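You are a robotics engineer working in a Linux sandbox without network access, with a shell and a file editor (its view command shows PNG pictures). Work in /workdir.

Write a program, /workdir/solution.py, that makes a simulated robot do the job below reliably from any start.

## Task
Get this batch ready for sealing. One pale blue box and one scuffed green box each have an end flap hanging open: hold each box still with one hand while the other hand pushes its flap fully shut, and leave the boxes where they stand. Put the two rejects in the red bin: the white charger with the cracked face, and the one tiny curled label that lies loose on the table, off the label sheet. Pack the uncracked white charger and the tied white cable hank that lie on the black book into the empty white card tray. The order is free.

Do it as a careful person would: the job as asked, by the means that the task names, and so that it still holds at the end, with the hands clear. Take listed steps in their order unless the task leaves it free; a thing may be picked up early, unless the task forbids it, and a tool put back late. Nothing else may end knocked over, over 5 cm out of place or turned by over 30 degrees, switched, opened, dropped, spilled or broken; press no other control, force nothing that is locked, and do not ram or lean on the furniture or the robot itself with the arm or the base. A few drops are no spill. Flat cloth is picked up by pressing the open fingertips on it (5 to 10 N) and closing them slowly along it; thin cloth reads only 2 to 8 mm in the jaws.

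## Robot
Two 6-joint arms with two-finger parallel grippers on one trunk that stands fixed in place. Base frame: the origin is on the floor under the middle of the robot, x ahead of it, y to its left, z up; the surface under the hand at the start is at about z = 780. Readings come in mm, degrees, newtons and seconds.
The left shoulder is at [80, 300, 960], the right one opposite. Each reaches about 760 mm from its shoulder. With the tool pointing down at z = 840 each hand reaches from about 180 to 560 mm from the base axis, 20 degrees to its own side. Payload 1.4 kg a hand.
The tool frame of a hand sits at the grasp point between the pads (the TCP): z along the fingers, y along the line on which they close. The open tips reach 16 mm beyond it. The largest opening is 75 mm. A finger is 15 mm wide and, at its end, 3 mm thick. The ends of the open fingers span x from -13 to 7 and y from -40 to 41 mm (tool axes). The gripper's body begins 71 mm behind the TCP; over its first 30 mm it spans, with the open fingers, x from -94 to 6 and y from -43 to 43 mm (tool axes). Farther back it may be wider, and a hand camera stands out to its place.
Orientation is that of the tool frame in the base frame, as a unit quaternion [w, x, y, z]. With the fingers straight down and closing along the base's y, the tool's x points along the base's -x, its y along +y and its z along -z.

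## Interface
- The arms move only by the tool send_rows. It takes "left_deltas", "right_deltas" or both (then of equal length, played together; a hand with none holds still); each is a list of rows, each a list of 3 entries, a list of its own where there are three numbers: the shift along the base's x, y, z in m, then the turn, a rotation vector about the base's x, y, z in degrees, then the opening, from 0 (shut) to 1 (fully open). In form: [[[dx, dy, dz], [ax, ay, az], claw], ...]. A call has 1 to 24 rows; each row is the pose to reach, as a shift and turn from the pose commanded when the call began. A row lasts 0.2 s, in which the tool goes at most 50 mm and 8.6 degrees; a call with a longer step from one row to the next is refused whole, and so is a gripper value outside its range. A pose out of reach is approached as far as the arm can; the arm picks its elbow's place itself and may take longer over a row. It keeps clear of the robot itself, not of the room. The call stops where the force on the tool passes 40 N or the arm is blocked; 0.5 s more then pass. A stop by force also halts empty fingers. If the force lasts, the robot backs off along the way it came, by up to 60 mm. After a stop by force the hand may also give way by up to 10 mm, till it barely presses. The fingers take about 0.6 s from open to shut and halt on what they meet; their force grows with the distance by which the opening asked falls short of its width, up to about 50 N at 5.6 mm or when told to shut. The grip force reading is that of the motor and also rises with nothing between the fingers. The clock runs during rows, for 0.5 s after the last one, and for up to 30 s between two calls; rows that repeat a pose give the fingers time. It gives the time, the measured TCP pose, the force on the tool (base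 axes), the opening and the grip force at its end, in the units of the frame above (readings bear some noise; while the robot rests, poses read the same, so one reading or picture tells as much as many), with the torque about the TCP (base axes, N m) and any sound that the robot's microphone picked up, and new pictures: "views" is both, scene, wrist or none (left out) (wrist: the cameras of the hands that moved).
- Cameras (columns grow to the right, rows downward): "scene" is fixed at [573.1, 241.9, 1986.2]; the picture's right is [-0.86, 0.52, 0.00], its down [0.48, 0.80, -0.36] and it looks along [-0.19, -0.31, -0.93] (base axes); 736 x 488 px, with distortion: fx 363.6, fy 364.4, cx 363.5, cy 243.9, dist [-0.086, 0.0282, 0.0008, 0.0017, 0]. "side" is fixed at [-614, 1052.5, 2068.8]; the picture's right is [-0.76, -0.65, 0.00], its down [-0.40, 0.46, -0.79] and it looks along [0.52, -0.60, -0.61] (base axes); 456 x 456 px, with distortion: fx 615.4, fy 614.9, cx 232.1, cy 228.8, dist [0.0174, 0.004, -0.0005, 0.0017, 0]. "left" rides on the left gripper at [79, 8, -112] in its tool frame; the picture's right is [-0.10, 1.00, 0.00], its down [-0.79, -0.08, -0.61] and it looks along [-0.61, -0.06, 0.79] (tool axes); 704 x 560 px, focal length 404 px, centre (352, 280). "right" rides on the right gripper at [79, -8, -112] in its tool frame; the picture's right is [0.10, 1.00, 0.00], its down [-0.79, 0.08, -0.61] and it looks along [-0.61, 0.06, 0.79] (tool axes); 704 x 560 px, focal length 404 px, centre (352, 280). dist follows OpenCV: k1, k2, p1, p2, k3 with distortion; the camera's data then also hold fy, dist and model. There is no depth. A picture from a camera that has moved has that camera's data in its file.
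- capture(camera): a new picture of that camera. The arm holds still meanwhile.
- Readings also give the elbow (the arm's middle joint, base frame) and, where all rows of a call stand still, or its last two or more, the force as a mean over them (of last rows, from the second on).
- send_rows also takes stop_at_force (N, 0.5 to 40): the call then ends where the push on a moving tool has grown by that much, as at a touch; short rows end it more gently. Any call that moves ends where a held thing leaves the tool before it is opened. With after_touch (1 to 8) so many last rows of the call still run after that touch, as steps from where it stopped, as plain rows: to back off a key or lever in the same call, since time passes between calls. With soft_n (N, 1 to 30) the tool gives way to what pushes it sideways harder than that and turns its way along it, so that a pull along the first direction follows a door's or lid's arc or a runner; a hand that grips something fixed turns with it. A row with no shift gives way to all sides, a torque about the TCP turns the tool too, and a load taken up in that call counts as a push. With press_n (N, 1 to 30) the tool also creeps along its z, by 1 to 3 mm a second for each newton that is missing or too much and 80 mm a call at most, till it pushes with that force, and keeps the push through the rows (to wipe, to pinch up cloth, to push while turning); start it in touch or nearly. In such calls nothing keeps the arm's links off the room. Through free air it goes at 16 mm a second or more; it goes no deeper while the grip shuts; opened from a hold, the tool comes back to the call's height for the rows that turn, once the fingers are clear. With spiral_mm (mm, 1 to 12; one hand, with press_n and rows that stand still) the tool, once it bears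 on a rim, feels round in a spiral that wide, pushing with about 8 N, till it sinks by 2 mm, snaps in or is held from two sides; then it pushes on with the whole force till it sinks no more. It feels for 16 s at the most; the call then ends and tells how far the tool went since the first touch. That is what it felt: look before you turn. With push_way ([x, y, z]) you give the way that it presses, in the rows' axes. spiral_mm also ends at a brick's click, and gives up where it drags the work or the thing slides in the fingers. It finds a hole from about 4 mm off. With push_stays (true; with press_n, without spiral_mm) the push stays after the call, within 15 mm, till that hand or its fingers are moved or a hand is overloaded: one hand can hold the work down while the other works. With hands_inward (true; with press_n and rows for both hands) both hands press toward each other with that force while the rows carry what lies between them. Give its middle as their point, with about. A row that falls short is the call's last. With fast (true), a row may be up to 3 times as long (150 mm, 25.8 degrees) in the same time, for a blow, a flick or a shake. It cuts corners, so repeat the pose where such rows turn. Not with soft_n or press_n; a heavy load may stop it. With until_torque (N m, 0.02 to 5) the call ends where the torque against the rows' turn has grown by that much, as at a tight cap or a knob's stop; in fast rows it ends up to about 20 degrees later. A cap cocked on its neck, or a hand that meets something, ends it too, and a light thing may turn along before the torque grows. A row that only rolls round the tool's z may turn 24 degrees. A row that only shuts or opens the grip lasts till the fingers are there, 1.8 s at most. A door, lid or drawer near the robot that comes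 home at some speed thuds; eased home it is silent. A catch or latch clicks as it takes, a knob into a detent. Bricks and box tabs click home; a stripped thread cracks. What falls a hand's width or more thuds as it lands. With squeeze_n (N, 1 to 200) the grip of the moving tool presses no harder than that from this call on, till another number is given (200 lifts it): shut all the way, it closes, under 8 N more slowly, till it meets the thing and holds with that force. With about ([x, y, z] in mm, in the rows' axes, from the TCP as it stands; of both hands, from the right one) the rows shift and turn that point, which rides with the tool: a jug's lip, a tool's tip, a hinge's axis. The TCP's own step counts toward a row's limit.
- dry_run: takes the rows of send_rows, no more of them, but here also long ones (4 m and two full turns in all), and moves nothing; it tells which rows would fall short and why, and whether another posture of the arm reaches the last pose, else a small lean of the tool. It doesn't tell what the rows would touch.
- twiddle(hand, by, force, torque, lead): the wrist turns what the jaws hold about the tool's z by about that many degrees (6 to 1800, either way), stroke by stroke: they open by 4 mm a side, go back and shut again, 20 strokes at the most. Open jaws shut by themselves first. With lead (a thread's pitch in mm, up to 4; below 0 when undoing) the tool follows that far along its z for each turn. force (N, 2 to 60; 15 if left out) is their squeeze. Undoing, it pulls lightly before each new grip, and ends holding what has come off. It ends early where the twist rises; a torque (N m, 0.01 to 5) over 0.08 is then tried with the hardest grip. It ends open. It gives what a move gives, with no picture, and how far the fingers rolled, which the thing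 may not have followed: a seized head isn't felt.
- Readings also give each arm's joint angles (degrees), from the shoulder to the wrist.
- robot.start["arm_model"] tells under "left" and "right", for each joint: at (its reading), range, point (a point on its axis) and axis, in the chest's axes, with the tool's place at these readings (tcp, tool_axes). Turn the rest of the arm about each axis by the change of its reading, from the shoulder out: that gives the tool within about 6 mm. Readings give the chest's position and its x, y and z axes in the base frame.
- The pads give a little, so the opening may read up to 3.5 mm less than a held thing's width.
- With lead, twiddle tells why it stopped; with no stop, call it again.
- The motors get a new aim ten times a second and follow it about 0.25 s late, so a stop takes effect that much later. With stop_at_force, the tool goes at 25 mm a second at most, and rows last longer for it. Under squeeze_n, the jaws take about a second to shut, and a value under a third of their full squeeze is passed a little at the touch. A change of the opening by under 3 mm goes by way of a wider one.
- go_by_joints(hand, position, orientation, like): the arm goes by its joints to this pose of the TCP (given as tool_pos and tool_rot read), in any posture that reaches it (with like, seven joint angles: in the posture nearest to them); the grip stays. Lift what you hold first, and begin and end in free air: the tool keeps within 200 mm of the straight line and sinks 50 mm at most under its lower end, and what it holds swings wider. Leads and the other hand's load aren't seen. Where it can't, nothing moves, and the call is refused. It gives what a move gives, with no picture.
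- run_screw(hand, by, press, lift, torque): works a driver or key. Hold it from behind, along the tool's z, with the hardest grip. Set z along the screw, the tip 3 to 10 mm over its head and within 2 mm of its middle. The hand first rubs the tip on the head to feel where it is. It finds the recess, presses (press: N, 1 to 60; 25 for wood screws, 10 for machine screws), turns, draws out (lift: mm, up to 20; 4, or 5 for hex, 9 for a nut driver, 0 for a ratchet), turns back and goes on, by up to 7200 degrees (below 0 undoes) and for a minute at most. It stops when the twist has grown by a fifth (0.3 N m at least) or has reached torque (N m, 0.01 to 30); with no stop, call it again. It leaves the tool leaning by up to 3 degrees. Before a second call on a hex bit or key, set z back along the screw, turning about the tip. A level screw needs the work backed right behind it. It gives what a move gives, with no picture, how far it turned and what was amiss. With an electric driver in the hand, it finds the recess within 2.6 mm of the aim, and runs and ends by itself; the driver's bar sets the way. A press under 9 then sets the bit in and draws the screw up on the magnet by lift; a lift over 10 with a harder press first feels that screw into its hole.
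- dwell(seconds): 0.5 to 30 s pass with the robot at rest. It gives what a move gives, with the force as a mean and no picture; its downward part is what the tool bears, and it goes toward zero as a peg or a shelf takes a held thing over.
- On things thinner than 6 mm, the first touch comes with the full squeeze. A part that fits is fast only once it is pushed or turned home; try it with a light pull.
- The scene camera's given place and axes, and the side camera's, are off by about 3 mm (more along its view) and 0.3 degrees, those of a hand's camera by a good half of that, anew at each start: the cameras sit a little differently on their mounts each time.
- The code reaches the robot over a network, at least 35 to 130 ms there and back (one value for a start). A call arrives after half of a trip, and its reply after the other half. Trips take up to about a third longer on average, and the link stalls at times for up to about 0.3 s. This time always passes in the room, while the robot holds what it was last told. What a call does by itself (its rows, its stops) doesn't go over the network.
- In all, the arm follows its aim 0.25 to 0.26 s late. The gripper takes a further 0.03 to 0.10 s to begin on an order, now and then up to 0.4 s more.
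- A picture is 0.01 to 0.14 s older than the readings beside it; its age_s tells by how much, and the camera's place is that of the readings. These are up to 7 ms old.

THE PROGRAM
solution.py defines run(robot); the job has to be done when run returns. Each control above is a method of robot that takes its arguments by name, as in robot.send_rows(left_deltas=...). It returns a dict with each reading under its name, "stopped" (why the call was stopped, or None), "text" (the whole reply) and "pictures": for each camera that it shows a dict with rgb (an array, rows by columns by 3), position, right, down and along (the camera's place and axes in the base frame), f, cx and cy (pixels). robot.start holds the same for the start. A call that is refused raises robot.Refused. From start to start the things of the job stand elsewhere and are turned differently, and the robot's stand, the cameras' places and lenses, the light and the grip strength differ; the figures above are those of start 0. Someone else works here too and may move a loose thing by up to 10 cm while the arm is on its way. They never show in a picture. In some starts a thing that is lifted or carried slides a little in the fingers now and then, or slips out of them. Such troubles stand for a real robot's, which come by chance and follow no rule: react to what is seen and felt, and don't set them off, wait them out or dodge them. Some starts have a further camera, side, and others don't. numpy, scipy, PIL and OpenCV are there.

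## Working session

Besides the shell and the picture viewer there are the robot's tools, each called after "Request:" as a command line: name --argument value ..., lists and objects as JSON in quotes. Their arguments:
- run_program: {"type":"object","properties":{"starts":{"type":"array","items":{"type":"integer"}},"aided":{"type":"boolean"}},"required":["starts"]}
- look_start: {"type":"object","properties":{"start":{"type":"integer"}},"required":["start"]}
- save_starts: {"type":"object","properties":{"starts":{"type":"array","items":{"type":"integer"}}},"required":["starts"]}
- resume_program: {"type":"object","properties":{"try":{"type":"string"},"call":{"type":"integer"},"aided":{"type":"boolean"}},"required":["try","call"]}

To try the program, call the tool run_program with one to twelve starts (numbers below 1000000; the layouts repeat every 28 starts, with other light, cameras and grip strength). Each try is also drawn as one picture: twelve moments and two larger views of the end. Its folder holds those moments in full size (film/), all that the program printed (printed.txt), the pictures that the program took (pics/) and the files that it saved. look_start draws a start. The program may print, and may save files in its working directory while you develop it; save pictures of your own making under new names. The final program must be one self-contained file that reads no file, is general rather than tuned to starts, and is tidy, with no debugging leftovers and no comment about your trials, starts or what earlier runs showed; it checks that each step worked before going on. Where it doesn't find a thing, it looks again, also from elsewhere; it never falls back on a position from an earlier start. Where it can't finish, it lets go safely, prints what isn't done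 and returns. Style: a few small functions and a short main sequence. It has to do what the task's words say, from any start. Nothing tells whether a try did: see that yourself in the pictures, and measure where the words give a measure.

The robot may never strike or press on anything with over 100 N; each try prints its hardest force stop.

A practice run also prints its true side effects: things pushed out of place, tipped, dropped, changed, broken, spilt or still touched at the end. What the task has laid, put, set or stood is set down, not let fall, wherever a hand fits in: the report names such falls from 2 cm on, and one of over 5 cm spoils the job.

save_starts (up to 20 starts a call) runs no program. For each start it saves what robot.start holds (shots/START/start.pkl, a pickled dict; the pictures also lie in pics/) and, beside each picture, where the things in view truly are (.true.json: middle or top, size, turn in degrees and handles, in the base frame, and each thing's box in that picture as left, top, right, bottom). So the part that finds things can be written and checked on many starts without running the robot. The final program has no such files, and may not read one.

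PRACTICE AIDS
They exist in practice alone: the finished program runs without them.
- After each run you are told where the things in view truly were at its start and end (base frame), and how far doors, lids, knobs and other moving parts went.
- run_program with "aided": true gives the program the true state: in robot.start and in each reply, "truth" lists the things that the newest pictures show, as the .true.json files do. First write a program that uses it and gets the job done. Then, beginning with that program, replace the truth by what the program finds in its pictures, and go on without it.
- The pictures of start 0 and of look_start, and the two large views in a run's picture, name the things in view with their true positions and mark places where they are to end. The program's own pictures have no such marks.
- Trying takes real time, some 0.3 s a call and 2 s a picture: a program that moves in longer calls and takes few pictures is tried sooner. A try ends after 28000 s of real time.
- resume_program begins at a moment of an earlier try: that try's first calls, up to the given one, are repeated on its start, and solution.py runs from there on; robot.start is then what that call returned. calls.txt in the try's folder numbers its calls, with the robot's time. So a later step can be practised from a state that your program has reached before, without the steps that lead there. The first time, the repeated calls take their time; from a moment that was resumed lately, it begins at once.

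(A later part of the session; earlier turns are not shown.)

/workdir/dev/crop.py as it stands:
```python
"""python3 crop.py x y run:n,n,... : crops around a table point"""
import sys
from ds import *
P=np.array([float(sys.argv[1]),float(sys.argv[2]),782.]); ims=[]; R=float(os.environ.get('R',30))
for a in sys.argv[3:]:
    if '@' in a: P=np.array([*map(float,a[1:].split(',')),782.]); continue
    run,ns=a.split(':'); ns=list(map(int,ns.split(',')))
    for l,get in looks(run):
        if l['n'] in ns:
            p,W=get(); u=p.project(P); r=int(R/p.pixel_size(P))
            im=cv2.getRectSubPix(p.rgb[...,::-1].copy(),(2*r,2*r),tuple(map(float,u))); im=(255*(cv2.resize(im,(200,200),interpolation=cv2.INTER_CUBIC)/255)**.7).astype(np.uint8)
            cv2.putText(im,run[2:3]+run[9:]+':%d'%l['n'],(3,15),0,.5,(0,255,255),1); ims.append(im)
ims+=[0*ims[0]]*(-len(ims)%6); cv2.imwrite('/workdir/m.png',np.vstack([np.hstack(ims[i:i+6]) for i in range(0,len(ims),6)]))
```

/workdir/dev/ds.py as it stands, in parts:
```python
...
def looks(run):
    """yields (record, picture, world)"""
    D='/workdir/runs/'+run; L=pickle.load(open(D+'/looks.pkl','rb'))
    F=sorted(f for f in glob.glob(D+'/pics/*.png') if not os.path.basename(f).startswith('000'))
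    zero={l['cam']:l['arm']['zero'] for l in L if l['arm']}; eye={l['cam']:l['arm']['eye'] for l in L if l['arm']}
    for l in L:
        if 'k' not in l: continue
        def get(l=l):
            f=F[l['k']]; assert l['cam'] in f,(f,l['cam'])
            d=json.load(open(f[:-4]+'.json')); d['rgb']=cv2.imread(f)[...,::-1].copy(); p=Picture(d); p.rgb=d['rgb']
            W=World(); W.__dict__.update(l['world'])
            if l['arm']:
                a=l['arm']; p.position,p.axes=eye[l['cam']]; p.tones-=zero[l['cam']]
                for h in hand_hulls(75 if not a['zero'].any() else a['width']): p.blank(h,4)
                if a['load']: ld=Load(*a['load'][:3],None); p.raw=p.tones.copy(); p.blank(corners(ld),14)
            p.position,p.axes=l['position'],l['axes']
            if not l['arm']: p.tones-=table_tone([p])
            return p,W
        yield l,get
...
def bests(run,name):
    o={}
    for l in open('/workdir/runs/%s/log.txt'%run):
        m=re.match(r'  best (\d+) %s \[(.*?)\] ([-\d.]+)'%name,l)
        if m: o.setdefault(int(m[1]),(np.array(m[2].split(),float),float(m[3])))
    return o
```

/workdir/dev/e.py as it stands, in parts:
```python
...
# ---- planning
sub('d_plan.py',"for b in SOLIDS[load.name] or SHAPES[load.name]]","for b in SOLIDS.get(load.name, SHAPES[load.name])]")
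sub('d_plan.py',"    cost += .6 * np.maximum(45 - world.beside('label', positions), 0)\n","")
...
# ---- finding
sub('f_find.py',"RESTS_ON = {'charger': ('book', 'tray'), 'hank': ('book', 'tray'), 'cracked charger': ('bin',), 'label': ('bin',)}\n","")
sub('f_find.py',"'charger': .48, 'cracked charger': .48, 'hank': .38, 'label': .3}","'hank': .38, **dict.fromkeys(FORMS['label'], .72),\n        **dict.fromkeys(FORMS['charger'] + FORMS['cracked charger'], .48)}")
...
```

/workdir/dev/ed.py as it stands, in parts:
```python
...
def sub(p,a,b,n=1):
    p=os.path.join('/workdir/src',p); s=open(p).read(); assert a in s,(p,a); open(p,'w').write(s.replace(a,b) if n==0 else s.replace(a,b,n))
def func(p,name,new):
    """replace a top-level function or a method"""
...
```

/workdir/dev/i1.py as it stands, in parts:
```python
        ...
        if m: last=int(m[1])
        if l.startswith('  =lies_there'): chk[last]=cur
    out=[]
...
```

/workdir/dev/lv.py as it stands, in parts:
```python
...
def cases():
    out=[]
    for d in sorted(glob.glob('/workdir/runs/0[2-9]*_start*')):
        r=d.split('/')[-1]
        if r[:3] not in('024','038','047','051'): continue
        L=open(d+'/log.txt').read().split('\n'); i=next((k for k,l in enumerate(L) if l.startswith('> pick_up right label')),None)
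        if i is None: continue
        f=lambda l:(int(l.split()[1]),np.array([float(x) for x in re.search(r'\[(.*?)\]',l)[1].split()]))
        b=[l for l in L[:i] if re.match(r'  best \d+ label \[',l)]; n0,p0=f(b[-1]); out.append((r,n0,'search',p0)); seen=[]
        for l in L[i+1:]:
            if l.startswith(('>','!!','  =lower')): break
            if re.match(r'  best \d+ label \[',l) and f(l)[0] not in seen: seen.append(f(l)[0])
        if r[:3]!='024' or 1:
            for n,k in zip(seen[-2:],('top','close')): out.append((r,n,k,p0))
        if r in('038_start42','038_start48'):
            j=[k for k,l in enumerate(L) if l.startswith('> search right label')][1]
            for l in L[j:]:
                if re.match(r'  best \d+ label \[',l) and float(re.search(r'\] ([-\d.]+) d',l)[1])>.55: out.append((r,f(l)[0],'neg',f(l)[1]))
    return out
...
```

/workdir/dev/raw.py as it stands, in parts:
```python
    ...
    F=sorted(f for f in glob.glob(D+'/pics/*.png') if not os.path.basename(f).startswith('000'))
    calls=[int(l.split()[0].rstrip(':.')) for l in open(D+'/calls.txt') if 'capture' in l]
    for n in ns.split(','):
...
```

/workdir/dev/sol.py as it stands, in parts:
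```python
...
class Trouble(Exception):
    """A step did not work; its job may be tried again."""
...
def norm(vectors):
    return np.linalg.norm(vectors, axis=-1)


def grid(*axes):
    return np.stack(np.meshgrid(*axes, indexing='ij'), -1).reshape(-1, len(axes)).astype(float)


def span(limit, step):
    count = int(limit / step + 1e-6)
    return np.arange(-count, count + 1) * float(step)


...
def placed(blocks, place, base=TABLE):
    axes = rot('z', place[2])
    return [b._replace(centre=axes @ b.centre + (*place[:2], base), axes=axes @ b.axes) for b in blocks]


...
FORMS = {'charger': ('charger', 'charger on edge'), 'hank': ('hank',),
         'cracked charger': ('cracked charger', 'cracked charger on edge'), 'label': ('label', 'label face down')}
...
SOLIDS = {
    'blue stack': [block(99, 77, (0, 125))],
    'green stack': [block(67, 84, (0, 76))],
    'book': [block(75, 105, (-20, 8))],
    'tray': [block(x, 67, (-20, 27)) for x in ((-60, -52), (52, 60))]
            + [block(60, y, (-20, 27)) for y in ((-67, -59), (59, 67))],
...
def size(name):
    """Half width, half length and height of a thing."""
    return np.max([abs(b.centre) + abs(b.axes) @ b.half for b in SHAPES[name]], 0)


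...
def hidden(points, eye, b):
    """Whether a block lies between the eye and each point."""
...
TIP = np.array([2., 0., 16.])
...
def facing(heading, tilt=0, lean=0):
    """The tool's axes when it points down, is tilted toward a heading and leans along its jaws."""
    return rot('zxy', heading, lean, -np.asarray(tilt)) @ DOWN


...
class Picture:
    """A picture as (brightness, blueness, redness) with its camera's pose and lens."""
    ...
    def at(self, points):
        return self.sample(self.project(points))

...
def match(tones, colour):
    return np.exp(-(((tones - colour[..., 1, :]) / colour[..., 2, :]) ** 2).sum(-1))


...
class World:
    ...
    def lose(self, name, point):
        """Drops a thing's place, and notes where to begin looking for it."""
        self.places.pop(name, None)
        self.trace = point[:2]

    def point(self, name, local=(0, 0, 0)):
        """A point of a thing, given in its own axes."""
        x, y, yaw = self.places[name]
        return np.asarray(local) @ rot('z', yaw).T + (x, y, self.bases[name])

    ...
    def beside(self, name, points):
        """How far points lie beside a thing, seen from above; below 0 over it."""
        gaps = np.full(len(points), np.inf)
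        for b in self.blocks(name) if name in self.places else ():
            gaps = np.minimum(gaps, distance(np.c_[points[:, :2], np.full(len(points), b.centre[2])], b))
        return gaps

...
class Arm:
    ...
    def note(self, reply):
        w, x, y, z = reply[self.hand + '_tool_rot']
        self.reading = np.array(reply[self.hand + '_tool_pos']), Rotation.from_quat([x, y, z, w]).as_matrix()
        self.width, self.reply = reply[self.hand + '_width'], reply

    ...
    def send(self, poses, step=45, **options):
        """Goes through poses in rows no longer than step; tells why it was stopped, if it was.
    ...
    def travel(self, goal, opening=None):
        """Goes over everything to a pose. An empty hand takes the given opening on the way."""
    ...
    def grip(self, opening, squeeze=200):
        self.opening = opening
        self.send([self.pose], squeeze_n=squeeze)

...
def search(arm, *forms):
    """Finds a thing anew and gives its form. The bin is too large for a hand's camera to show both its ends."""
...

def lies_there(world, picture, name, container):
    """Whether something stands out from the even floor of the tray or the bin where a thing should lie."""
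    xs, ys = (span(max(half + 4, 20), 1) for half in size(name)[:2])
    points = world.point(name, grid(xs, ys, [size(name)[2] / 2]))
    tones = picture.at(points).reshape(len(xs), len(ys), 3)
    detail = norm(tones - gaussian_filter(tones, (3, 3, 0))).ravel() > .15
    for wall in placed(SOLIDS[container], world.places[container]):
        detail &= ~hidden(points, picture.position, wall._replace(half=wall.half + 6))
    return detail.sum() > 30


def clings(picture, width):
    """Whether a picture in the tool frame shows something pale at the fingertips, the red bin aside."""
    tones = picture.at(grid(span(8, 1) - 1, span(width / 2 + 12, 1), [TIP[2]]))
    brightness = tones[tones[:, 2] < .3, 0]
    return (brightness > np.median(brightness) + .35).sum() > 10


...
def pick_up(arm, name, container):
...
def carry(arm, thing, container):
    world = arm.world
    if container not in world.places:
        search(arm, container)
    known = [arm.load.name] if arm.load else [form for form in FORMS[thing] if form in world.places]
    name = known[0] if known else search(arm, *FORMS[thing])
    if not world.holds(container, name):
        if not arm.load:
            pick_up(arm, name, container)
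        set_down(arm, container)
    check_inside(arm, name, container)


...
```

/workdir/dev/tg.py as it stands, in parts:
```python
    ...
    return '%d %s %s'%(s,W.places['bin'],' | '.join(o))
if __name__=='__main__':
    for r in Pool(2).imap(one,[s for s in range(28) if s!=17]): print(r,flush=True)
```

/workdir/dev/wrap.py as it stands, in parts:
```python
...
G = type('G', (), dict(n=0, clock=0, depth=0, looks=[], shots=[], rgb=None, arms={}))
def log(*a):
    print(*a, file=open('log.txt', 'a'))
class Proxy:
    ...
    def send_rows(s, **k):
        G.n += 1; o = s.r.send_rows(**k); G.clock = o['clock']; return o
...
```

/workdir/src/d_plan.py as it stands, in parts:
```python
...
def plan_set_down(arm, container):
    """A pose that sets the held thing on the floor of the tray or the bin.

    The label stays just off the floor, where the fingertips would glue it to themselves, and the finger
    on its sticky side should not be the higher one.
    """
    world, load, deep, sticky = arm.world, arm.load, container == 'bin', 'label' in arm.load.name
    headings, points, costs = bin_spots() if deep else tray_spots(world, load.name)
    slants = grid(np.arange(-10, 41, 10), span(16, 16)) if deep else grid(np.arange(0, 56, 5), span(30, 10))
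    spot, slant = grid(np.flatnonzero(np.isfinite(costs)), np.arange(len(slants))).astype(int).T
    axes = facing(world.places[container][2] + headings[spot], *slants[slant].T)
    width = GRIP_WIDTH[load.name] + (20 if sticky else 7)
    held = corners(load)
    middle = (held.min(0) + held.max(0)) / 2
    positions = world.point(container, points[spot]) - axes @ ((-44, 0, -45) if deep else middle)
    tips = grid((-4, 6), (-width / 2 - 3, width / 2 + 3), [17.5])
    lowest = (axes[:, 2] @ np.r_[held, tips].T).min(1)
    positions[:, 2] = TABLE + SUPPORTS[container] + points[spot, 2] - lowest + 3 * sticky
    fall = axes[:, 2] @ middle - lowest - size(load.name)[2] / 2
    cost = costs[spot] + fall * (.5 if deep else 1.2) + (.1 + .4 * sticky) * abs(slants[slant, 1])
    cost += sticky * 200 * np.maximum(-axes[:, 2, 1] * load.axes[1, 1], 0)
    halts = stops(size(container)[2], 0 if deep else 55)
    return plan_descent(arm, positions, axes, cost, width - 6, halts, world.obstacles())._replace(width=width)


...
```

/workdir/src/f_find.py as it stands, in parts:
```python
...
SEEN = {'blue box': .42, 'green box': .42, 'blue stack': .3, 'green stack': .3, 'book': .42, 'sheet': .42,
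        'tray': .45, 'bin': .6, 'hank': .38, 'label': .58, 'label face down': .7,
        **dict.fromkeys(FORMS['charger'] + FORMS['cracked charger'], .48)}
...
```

View /workdir/m.png

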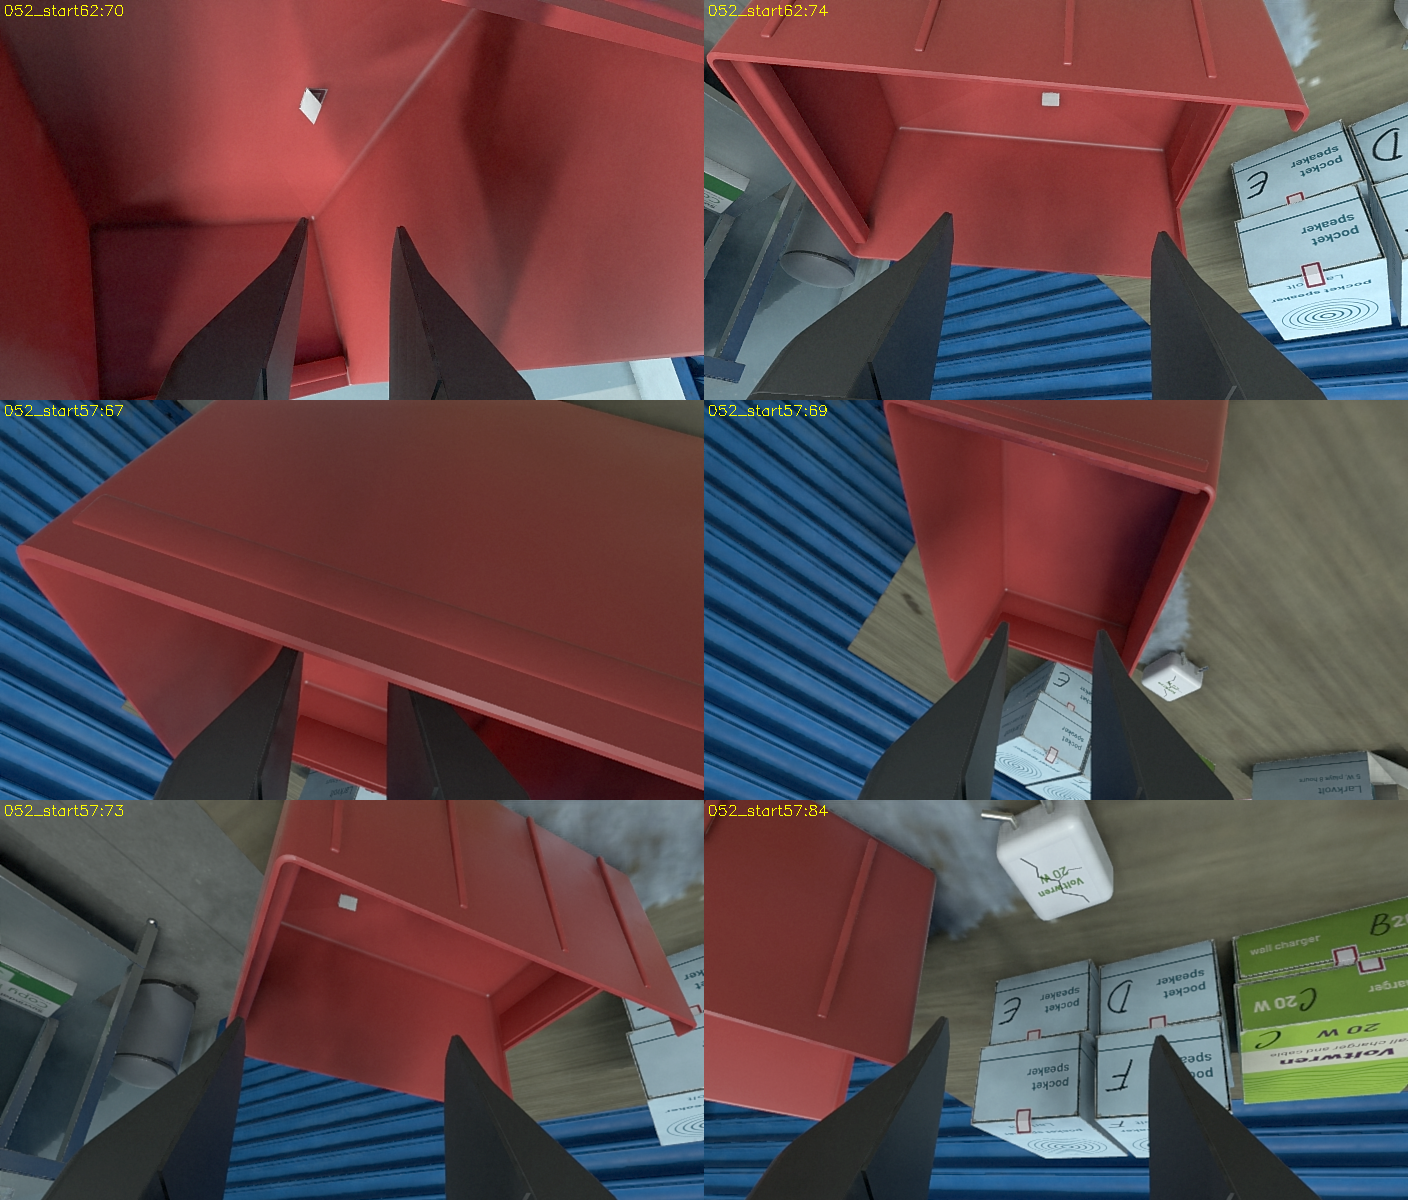

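```bash
cd /workdir/dev; python3 - <<'E'
from ed import *
func('f_find.py','lies_there','''def lies_there(world, picture, name, container):
    """Whether something stands out from the red of the bin, or the tray's even floor, where a thing should lie."""
    xs, ys = (span(max(half + 4, 30 * (container == 'bin'), 20), 1) for half in size(name)[:2])
    points = world.point(name, grid(xs, ys, [size(name)[2] / 2]))
    tones = picture.at(points).reshape(len(xs), len(ys), 3)
    if container == 'bin':
        pale = (tones[..., 2].ravel() < .3) & (world.beside('bin', points) < -5)
        return pale.sum() > .4 * size(name)[:2].prod()
    detail = norm(tones - gaussian_filter(tones, (3, 3, 0))).ravel() > .15
    for wall in placed(SOLIDS[container], world.places[container]):
        detail &= ~hidden(points, picture.position, wall._replace(half=wall.half + 6))
    return detail.sum() > 30
''')
func('f_find.py','clings','''def clings(picture, width):
    """Whether a picture in the tool frame shows something at the fingertips that is paler than they, and not red."""
    tones = picture.at(grid(span(8, 1) - 1, span(width / 2 + 12, 1), [TIP[2]]))
    fingers = picture.at(grid([3], np.array([-1, 1]) * (width / 2 + 4), (-20, -12, -4)))
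    return ((tones[:, 2] < .3) & (tones[:, 0] > np.median(fingers[:, 0]) + .4)).sum() > 10
''')
E
sh mk.sh; cat > tc.py <<'E'
from ds import *
np.set_printoptions(precision=2,suppress=True)
import sol
from multiprocessing import Pool
def one(d):
    r=d.split('/')[-1]; out=[]
    L=open(d+'/log.txt').read().split('\n'); cur=None; want={}; n=None
    for l in L:
        if l.startswith('> pick_up'): cur=l.split(' @')[0].split(' ',3)[3]
        if l.startswith('  look'): n=int(l.split()[1])
        if l.startswith('  =lies_there') and cur and cur.endswith(' bin'): want[n]=(cur[:-4],l.split()[1])
    for l,get in looks(r):
        if l['n'] in want:
            name,old=want[l['n']]; p,W=get()
            if name not in W.places: continue
            xs, ys = (span(max(half + 4, 30), 1) for half in size(name)[:2])
            pts=W.point(name, grid(xs, ys, [size(name)[2] / 2])); t=p.at(pts)[W.beside('bin',pts)<-5]
            out.append('%d:%s %s %s'%(l['n'],name[:3],old[0],[int((t[:,2]<x).sum()) for x in(.2,.3,.4)]))
    # fingertips
    F=sorted(f for f in glob.glob(d+'/pics/*.png') if not os.path.basename(f).startswith('000'))
    calls=[int(l.split()[0].rstrip(':.')) for l in open(d+'/calls.txt') if 'capture' in l]
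    a=[l['arm'] for l,g in looks(r) if l['cam']=='right'][-1]; last=0; cl=[]
    for l in L:
        m=re.match(r' +(\d+) ',l)
        if m: last=int(m[1])
        if l.startswith('  =clings'): cl.append((last+1,32))
    cl+={'051_start57':[(72,32)],'038_start42':[(65,19)],'038_start48':[(61,19)],'038_start46':[(68,19)],'047_start51':[(61,36)]}.get(r,[])
    for n,w in cl:
        f=F[calls.index(n)]; dd=json.load(open(f[:-4]+'.json')); dd['rgb']=cv2.imread(f)[...,::-1].copy(); q=Picture(dd); q.position,q.axes=a['eye']; q.tones-=a['zero']
        t=q.at(grid(span(8,1)-1,span(w/2+12,1),[16])); fi=q.at(grid([3], np.array([-1, 1]) * (w / 2 + 4), (-20, -12, -4)))
        out.append('CL %d fing %.2f %s'%(n,np.median(fi[:,0]),[int(((t[:,2]<.3)&(t[:,0]>np.median(fi[:,0])+x)).sum()) for x in(.3,.4,.5)]))
    return r+' '+' | '.join(out)
if __name__=='__main__':
    for s in Pool(2).imap(one,[d for d in sorted(glob.glob('/workdir/runs/0[345]*_start*')) if d.split('/')[-1][:3] in('038','047','051','052')]): print(s)
E
python3 tc.py
```

```text
038_start37 64:lab T [61, 112, 134] | 94:cra T [2570, 2677, 2744]
038_start42 65:lab F [0, 0, 0] | 67:lab F [0, 0, 0] | 145:cra T [2513, 2654, 2714] | CL 65 fing -0.72 [56, 55, 54]
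038_start44 69:lab T [106, 116, 127] | 115:cra T [2582, 2644, 2695]
038_start46 68:lab T [39, 51, 78] | 99:cra T [1968, 2009, 2041] | CL 68 fing -0.86 [29, 26, 25]
038_start47 66:lab T [50, 99, 121] | 101:cra T [2726, 2769, 2806]
038_start48 61:lab F [0, 0, 0] | 63:lab F [0, 0, 0] | 127:lab F [0, 0, 0] | 129:lab F [0, 0, 0] | 162:lab F [0, 0, 0] | 164:lab F [0, 0, 0] | 229:lab F [0, 0, 0] | 231:lab F [0, 0, 0] | 268:cra T [2445, 2640, 2725] | CL 61 fing -0.61 [20, 13, 9]
038_start49 62:lab T [51, 79, 108] | 95:cra T [2725, 2790, 2823]
038_start59 67:lab T [51, 65, 110] | 103:cra T [2694, 2754, 2765]
047_start42 68:lab T [48, 75, 109]
047_start48 63:lab T [49, 86, 106]
047_start50 63:lab T [47, 68, 104]
047_start51 61:lab T [55, 69, 116] | CL 61 fing -0.53 [0, 0, 0]
047_start52 68:lab T [50, 77, 110]
047_start53 65:lab F [0, 0, 0] | 68:lab F [0, 0, 0] | 105:lab F [0, 0, 0] | 107:lab F [0, 0, 0] | 144:lab F [0, 0, 0] | 147:lab F [0, 0, 0] | 185:lab F [0, 0, 0] | 187:lab F [0, 0, 0] | 233:lab F [0, 0, 0] | 235:lab F [0, 0, 0] | 271:lab F [0, 0, 0] | 274:lab F [0, 0, 0]
047_start54 66:lab T [54, 83, 107]
047_start55 68:lab F [8, 50, 276] | 70:lab T [47, 63, 83]
051_start37 62:lab T [179, 197, 219]
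051_start53 62:lab T [50, 73, 116]
051_start56 
051_start57 72:lab F [0, 0, 0] | 74:lab F [0, 0, 0] | 147:lab T [2, 16, 27] | CL 72 fing -0.94 [94, 91, 91]
051_start58 
051_start60 65:lab T [46, 81, 106]
051_start61 90:lab T [41, 50, 64]
051_start62 71:lab F [0, 0, 0] | 73:lab F [53, 75, 92]
052_start56 67:lab F [0, 0, 0] | 70:lab T [56, 89, 117] | CL 65 fing -0.42 [0, 0, 0]
052_start57 69:lab F [0, 0, 0] | 73:lab F [121, 137, 150] | CL 67 fing -1.06 [0, 0, 0]
052_start58 61:lab T [41, 49, 70] | CL 59 fing -0.88 [0, 0, 0]
052_start62 72:lab F [0, 0, 0] | 74:lab F [115, 133, 137] | CL 70 fing -1.36 [0, 0, 0]
052_start69 73:lab T [108, 179, 222] | CL 71 fing -0.92 [0, 0, 0]
052_start85 70:lab F [0, 0, 0] | 72:lab F [66, 84, 104] | CL 68 fing -1.08 [0, 0, 0]
```

```bash
cd /workdir/dev; python3 - <<'E'
from ed import *
sub('f_find.py',"(tones[..., 2].ravel() < .3) & (world.beside('bin', points) < -5)\n        return pale.sum() > .4 * size(name)[:2].prod()","(tones[..., 2].ravel() < .25) & (world.beside('bin', points) < -5)\n        return pale.sum() > size(name)[:2].prod() / 4")
E
sh mk.sh; grep -l "pick_up right label face down" ../runs/*/log.txt; for f in $(grep -l "pick_up right label face down" ../runs/*/log.txt); do echo $f; grep "best .* label face down" $f | awk '{s=$0; sub(/.*\] 0/,"0",s); if (s+0>.66) print}' | head -5 | cut -c1-90; done; python3 crop.py 584 -497 052_start62:82,86 @592,-452 052_start62:86 @650,-441 052_start57:84 @463,-761 052_start57:75 @506,-211 052_start58:33
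```

```text
../runs/052_start57/log.txt
../runs/052_start62/log.txt
../runs/052_start85/log.txt
../runs/052_start57/log.txt
  best 84 label face down [ 650.4 -441.1  -31.8] 0.74 d  3.9s
  best 98 label face down [ 633.5 -431.5  -10.9] 0.71 d  4.7s
../runs/052_start62/log.txt
  best 82 label face down [ 584.3 -497.2 -144.3] 0.73 d  3.3s
  best 86 label face down [ 592.5 -452.   -58.7] 0.73 d [ 8.3 45.2 85.6] 4.4s
../runs/052_start85/log.txt
  best 81 label face down [ 650.3 -442.7  -31.3] 0.75 d  3.4s
  best 95 label face down [ 638.8 -438.3 -201. ] 0.73 d  4.5s
```

View /workdir/m.png

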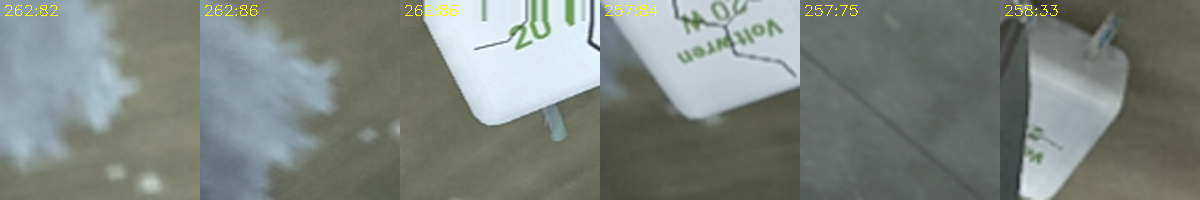

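```bash
cd /workdir/runs; for f in */log.txt; do awk -v f=${f%/log.txt} '/^> pick_up/{c=$4" "$5} /LOST/{print f, c, $1, $3,$4,$5,$6}' $f; done; echo; for r in 023 024 032 037 038 047 051 052; do echo $r $(cat ${r}_*/log.txt | grep -c "^> pick_up right label") $(cat ${r}_*/log.txt | grep "^> pick_up" | grep -vc label); done
```

```text
013_start4 hank tray 239 [506.6 237.2 892.2] 0.0
013_start6 charger tray 205 [491.9 314.9 893.5] 0.0
024_start32 label bin 50 [ 469.9 -352.4 810.9]
024_start37 cracked charger 101 [ 457.4 -355.8 964.4]
032_start32 label bin 300 [ 475.6 -350.8 799.7]
037_start42 label bin 44 [ 471.8 -249.6 809.8]
038_start49 charger tray 118 [448.6 458.6 883.2] 0.0
052_start62 label face 104 [ 377.7 -634.4 965.4]

023 4 14
024 27 38
032 11 12
037 27 0
038 11 27
047 15 0
051 26 0
052 21 0
```

```bash
cd /workdir/runs; for r in 024_start32 032_start32 037_start42 037_start4[0-9]; do echo == $r; awk '/LOST/{f=1} f' $r/log.txt | grep "best .* label\|^> \|!!" | head -9 | cut -c1-90; done 2>/dev/null | head -70; ls -d 03[3-7]* 039* 04* | tr '\n' ' '
```

```text
== 024_start32
!! pick_up right label bin the label slipped from the fingers
> pick_up right label bin @52
  best 55 label [ 464.2 -354.6 -133.6] 0.48 d [  -5.7   -2.2 -133.6] 1.3s
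  best 57 label [ 464.6 -356.2 -132.9] 0.51 d [ 0.4 -1.6  0.8] 1.2s
  best 60 label [ 464.4 -356.2 -131.7] 0.50 d [-0.2  0.   1.2] 1.0s
!! pick_up right label bin the jaws did not close on the label
> pick_up right label bin @68
  best 70 label [ 468.1 -366.9  -44.5] 0.36 d [  3.7 -10.7  87.2] 1.4s
  best 73 label [ 469.4 -367.3  -42.4] 0.37 d [ 1.3 -0.4  2. ] 1.4s
== 032_start32
!! pick_up right label bin the label slipped from the fingers
== 037_start42
!! pick_up right label bin the label slipped from the fingers
> search right label label face down @45
  best 47 label [ 510.  -255.8 -152.7] 0.72 d  3.9s
  best 47 label face down [ 511.9 -261.2 -116.7] 0.64 d  3.4s
  best 49 label [ 510.  -256.  -148.7] 0.70 d  3.8s
  best 49 label face down [ 510.3 -262.6   21.4] 0.59 d  3.6s
  best 55 label [ 660.9 -385.1  161.7] 0.67 d  4.1s
  best 55 label face down [ 655.7 -390.   -47.6] 0.61 d  3.6s
  best 58 label [ 582.1 -242.5  162.6] 0.35 d  4.4s
== 037_start42
!! pick_up right label bin the label slipped from the fingers
> search right label label face down @45
  best 47 label [ 510.  -255.8 -152.7] 0.72 d  3.9s
  best 47 label face down [ 511.9 -261.2 -116.7] 0.64 d  3.4s
  best 49 label [ 510.  -256.  -148.7] 0.70 d  3.8s
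  best 49 label face down [ 510.3 -262.6   21.4] 0.59 d  3.6s
  best 55 label [ 660.9 -385.1  161.7] 0.67 d  4.1s
  best 55 label face down [ 655.7 -390.   -47.6] 0.61 d  3.6s
  best 58 label [ 582.1 -242.5  162.6] 0.35 d  4.4s
033_start32 034_start32 035_start32 036_start38 037_start32 037_start37 037_start42 037_start65 037_start70 037_start93 039_start48 040_start42 041_start42 042_start48 043_start42 044_start48 045_start48 046_start48 047_start42 047_start48 047_start50 047_start51 047_start52 047_start53 047_start54 047_start55 048_start53 049_start53 
```

```bash
cd /workdir/dev; python3 - <<'E'
from ed import *
sub('d_plan.py',"""    world, load, deep, sticky = arm.world, arm.load, container == 'bin', 'label' in arm.load.name
""","""    if not arm.load:
        raise Trouble('the %s hand has lost its load' % arm.hand)
    world, load, deep, sticky = arm.world, arm.load, container == 'bin', 'label' in arm.load.name
""")
E
sh mk.sh; sed -n '/> pick_up right label/,/> set_down/p' ../runs/052_start56/log.txt | cut -c1-110; cat > b1.py <<'E'
def tr(arm):
    o=arm.robot.r.send_rows(right_deltas=[[[0,0,0],[0,0,0],arm.opening/75]],views='wrist'); G.n+=1; arm.note(o)
    return [(x['name'][-3:],x['centre'],x.get('tilt'),x.get('now')) for x in o.get('truth',[]) if 'stray' in x['name']]
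def body(robot,left,arm,world):
    home=np.array([350.,-300,0]); arm.opening=0
    for k in range(7):
        p,R=arm.pose; arm.load=None
        pose=(home+(0,0,900+10*k),facing(60+15*k,5*(k%3),0))
        arm.travel(pose); arm.grip(75); world.lose('label',pose[0]); arm.send([arm.pose]*4)
        try:
            name=search(arm,*FORMS['label']); print(k,'@%d'%G.n,name,world.places[name],tr(arm),flush=True)
            pick_up(arm,name,'bin'); print('   picked',tr(arm),flush=True)
        except Trouble as t: print('   ',t,tr(arm)); break
E
python3 ex.py 052_start56 46 b1.py
```

```text
> pick_up right label bin @36
  plan_grasp right label [ 380.5 -248.3  801. ] head 91 tilt -0 lean 0 w 32 cost 4 slack 31 0.3s
    37 106.2 r 16 [ 380.5 -248.3  896. ] err [-0.6  2.1  1.2] 0.7 F [-2.8 -0.7  1.5] w 31.8  
  look 38 right True 1.00/18 jump [0.4 0.8 1.1] 0.2
  best 38 label [ 377.6 -250.8  -89.2] 0.74 d [ 0.6 -0.5 -0. ] 3.9s
    39 112.9 r 2 [ 381.  -248.8  824.1] err [ 1.5  0.4 -0.9] 0.3 F [1.4 1.5 1.4] w 31.8  
  look 40 right True 1.00/8 jump [-0.9  0.2  1. ] 0.2
  best 40 label [ 375.9 -252.3  -84.3] 0.67 d [-1.7 -1.4  5. ] 5.3s
    41 119.6 r 1 [ 379.2 -250.   812.1] err [-0.1 -0.6  0.3] 0.3 F [0.9 0.9 1.1] w 31.8 G 
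    42 120.6 r 1 [ 379.2 -250.   806.6] err [-0.2 -0.2  0.5] 0.4 F [-0.2  1.3  1.5] w 31.8 G 
    43 121.6 r 1 [ 379.2 -250.   801. ] err [ 0.8  0.6 -0.3] 0.1 F [ 1.8 -0.7  1.3] w 31.8 G 
  =lower -0.31776454137263954
    44 124.0 r 1 [ 380.  -249.3  800.7] err [-4.5 -1.4 -2.4] 1.0 F [-1.1 -0.1  0.4] w 0.0 G 
    45 127.7 r 5 [ 379.2 -250.   896. ] err [-1.2 -0.3 -6.7] 0.8 F [ 0.1 -0.6 -2.2] w 0.0  
  look 46 right True 1.00/26 jump [-0.1  0.4  0.3] 0.1
  best 46 label [ 398.5 -282.2  -94.8] 0.24 d  4.5s
> set_down right bin @46
```

Request:
resume_program --try "052_start56" --call 46 --aided true

```text
start 56: the program ran to its end; ended at 270 s after 58 calls; force stops 0; side effects: none; picture: runs/053_start56/film.png
truly, at the start (base frame, mm): unsealed speaker box middle [470.0, -110.0, 811.0], turned -90.0 degrees; flap of the unsealed speaker box middle [379.0, -110.0, 801.0], turned to 51.4 degrees (shut 0.0, open 70.0); scuffed charger box middle [320.0, 60.0, 799.0], turned 0.0 degrees; flap of the scuffed charger box middle [320.0, -28.0, 802.0], turned to 47.6 degrees (shut 0.0, open 70.0); cracked wall charger middle [515.0, -309.0, 793.0], turned 35.0 degrees; curled stray label middle [380.0, -250.0, 780.0], turned -90.0 degrees; wall charger middle [469.0, 406.0, 806.0], turned 160.0 degrees; card tray inside top [490.0, 137.0, 782.0], turned -175.0 degrees; tied cable hank middle [422.0, 338.0, 801.0], turned -87.0 degrees; curled stray label end middle [374.0, -250.0, 784.0], turned to -64.0 degrees (shut 0.0, open 90.0); tally book middle [450.0, 370.0, 786.0], turned 0.0 degrees; rear flap of the scuffed charger box middle [320.0, 134.0, 796.0], turned to 0.0 degrees (shut 0.0, open 70.0); flap of the sealed speaker box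 marked f middle [608.0, -331.0, 874.0], turned to -0.0 degrees (shut 0.0, open 70.0); card tray middle [490.0, 137.0, 793.0], turned -175.0 degrees; reject bin middle [381.0, -509.0, 842.0], turned 39.0 degrees; pocket speaker middle [476.0, -110.0, 805.0], turned -90.0 degrees
truly, at the end (base frame, mm): unsealed speaker box middle [470.0, -110.0, 811.0], turned -90.0 degrees; flap of the unsealed speaker box middle [379.0, -110.0, 801.0], turned to 51.4 degrees (shut 0.0, open 70.0); scuffed charger box middle [320.0, 60.0, 799.0], turned 0.0 degrees; flap of the scuffed charger box middle [320.0, -28.0, 802.0], turned to 47.6 degrees (shut 0.0, open 70.0); cracked wall charger middle [515.0, -309.0, 793.0], turned 35.0 degrees; reject bin top [381.0, -509.0, 784.0], turned 39.0 degrees; curled stray label middle [514.0, -388.0, 780.0], turned 66.0 degrees; wall charger middle [469.0, 406.0, 806.0], turned 160.0 degrees; card tray inside top [490.0, 137.0, 782.0], turned -175.0 degrees; tied cable hank middle [422.0, 338.0, 801.0], turned -87.0 degrees; seal label middle [605.0, -421.0, 899.0], turned 95.0 degrees; seal end of the loosely sealed speaker box middle [607.0, -421.0, 907.0], turned to 22.0 degrees (shut 0.0, open 90.0); flap of the loosely sealed speaker box middle [607.0, -422.0, 874.0], turned to -0.0 degrees (shut 0.0, open 70.0); seal label middle [607.0, -418.0, 837.0], turned 96.0 degrees; seal label middle [607.0, -332.0, 899.0], turned 94.0 degrees; flap of the sealed speaker box marked f middle [608.0, -331.0, 874.0], turned to -0.0 degrees (shut 0.0, open 70.0)
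truly, parts that move: flap of the unsealed speaker box turns from 0 (shut) to 70 (open) degrees: 51.4 at the start, 51.4 to 51.4 on the way, 51.4 at the end; flap of the scuffed charger box turns from 0 (shut) to 70 (open) degrees: 47.6 at the start, 47.6 to 47.6 on the way, 47.6 at the end; curled stray label end turns from 0 (shut) to 90 (open) degrees: -64 at the start, -100.8 to -0 on the way, -0 at the end; rear flap of the scuffed charger box turns from 0 (shut) to 70 (open) degrees: 0 at the start, 0 to 0 on the way, 0 at the end; flap of the sealed speaker box marked f turns from 0 (shut) to 70 (open) degrees: -0 at the start, -0 to -0 on the way, -0 at the end; flap of the sealed charger box marked c turns from 0 (shut) to 70 (open) degrees: 0 at the start, 0 to 0 on the way, 0 at the end; flap of the sealed speaker box marked d turns from 0 (shut) to 70 (open) degrees: 0 at the start, 0 to 0 on the way, 0 at the end; seal end of the loosely sealed speaker box turns from 0 (shut) to 90 (open) degrees: 22 at the start, 22 to 22 on the way, 22 at the end
0 @5 label face down [ 325.2 -285.1  -21.7] [('bel', [322.0, -285.0, 784.0], 130, None), ('end', [327.0, -287.0, 784.0], None, -100.8)]
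   picked [('bel', [324.0, -282.0, 874.0], 104, None), ('end', [332.0, -285.0, 874.0], None, -32.1)]
1 @35 label face down [ 551.2 -517.   -34.9] [('bel', [525.0, -346.0, 903.0], 129, None), ('end', [523.0, -354.0, 901.0], None, -33.1)]
    the label face down stayed behind [('bel', [514.0, -388.0, 780.0], 0, None)]
```

```bash
cd /workdir/dev; grep "best .* label" ../runs/053_start56/log.txt | cut -c1-90; python3 crop.py 325 -285 053_start56:5,7,8,9,10,11,12 @551,-517 053_start56:35,34
```

```text
  best 5 label [ 321.2 -285.2  -94.5] 0.34 d  4.8s
  best 5 label face down [ 325.2 -285.1  -21.7] 0.87 d  4.1s
  best 8 label face down [ 325.7 -285.9  -24.9] 0.84 d [ 0.5 -0.8 -3.2] 3.2s
  best 11 label face down [ 324.1 -287.2  -26.8] 0.77 d [-1.7 -1.3 -1.9] 4.5s
  best 22 label face down [ 348.7 -287.9  -93.9] 0.40 d  5.1s
  best 28 label [ 461.9 -228.2   -6.9] 0.25 d  3.7s
  best 28 label face down [ 456.7 -222.8    5.5] 0.67 d  2.8s
  best 31 label [ 405.6 -135.5 -112.9] 0.37 d  4.0s
  best 31 label face down [ 523.7 -332.9  -33.2] 0.70 d  3.6s
  best 35 label [ 558.6 -386.6 -129.9] 0.44 d  3.8s
  best 35 label face down [ 551.2 -517.   -34.9] 0.73 d  2.8s
  best 39 label face down [ 531.7 -399.4   44. ] 0.72 d [-19.4 117.5  78.8] 3.4s
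  best 42 label face down [ 531.  -393.9   40.9] 0.72 d [-0.7  5.5 -3.1] 3.0s
  best 46 label face down [ 529.3 -396.5   42.6] 0.61 d [-1.7 -2.6  1.8] 6.0s
  best 57 label face down [ 541.4 -416.2   10. ] 0.71 d  6.1s
```

View /workdir/m.png

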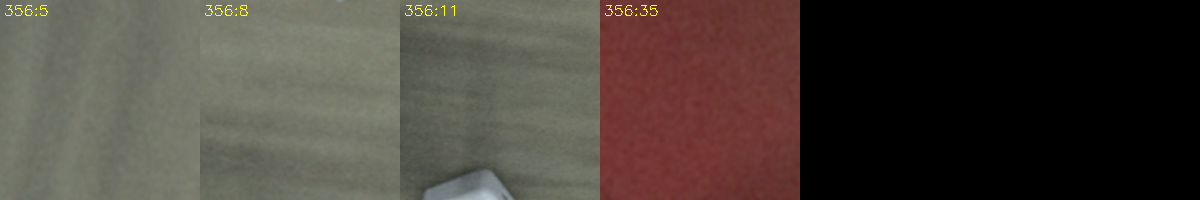

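```bash
cd /workdir/dev; sed -i "s/'label face down': .7,/'label face down': .8,/" ../src/f_find.py; grep -n "'label face down': .8" ../src/f_find.py; sh mk.sh; cp -r ../src ../src_v7
```

```text
8:        'tray': .45, 'bin': .6, 'hank': .38, 'label': .58, 'label face down': .8,
```

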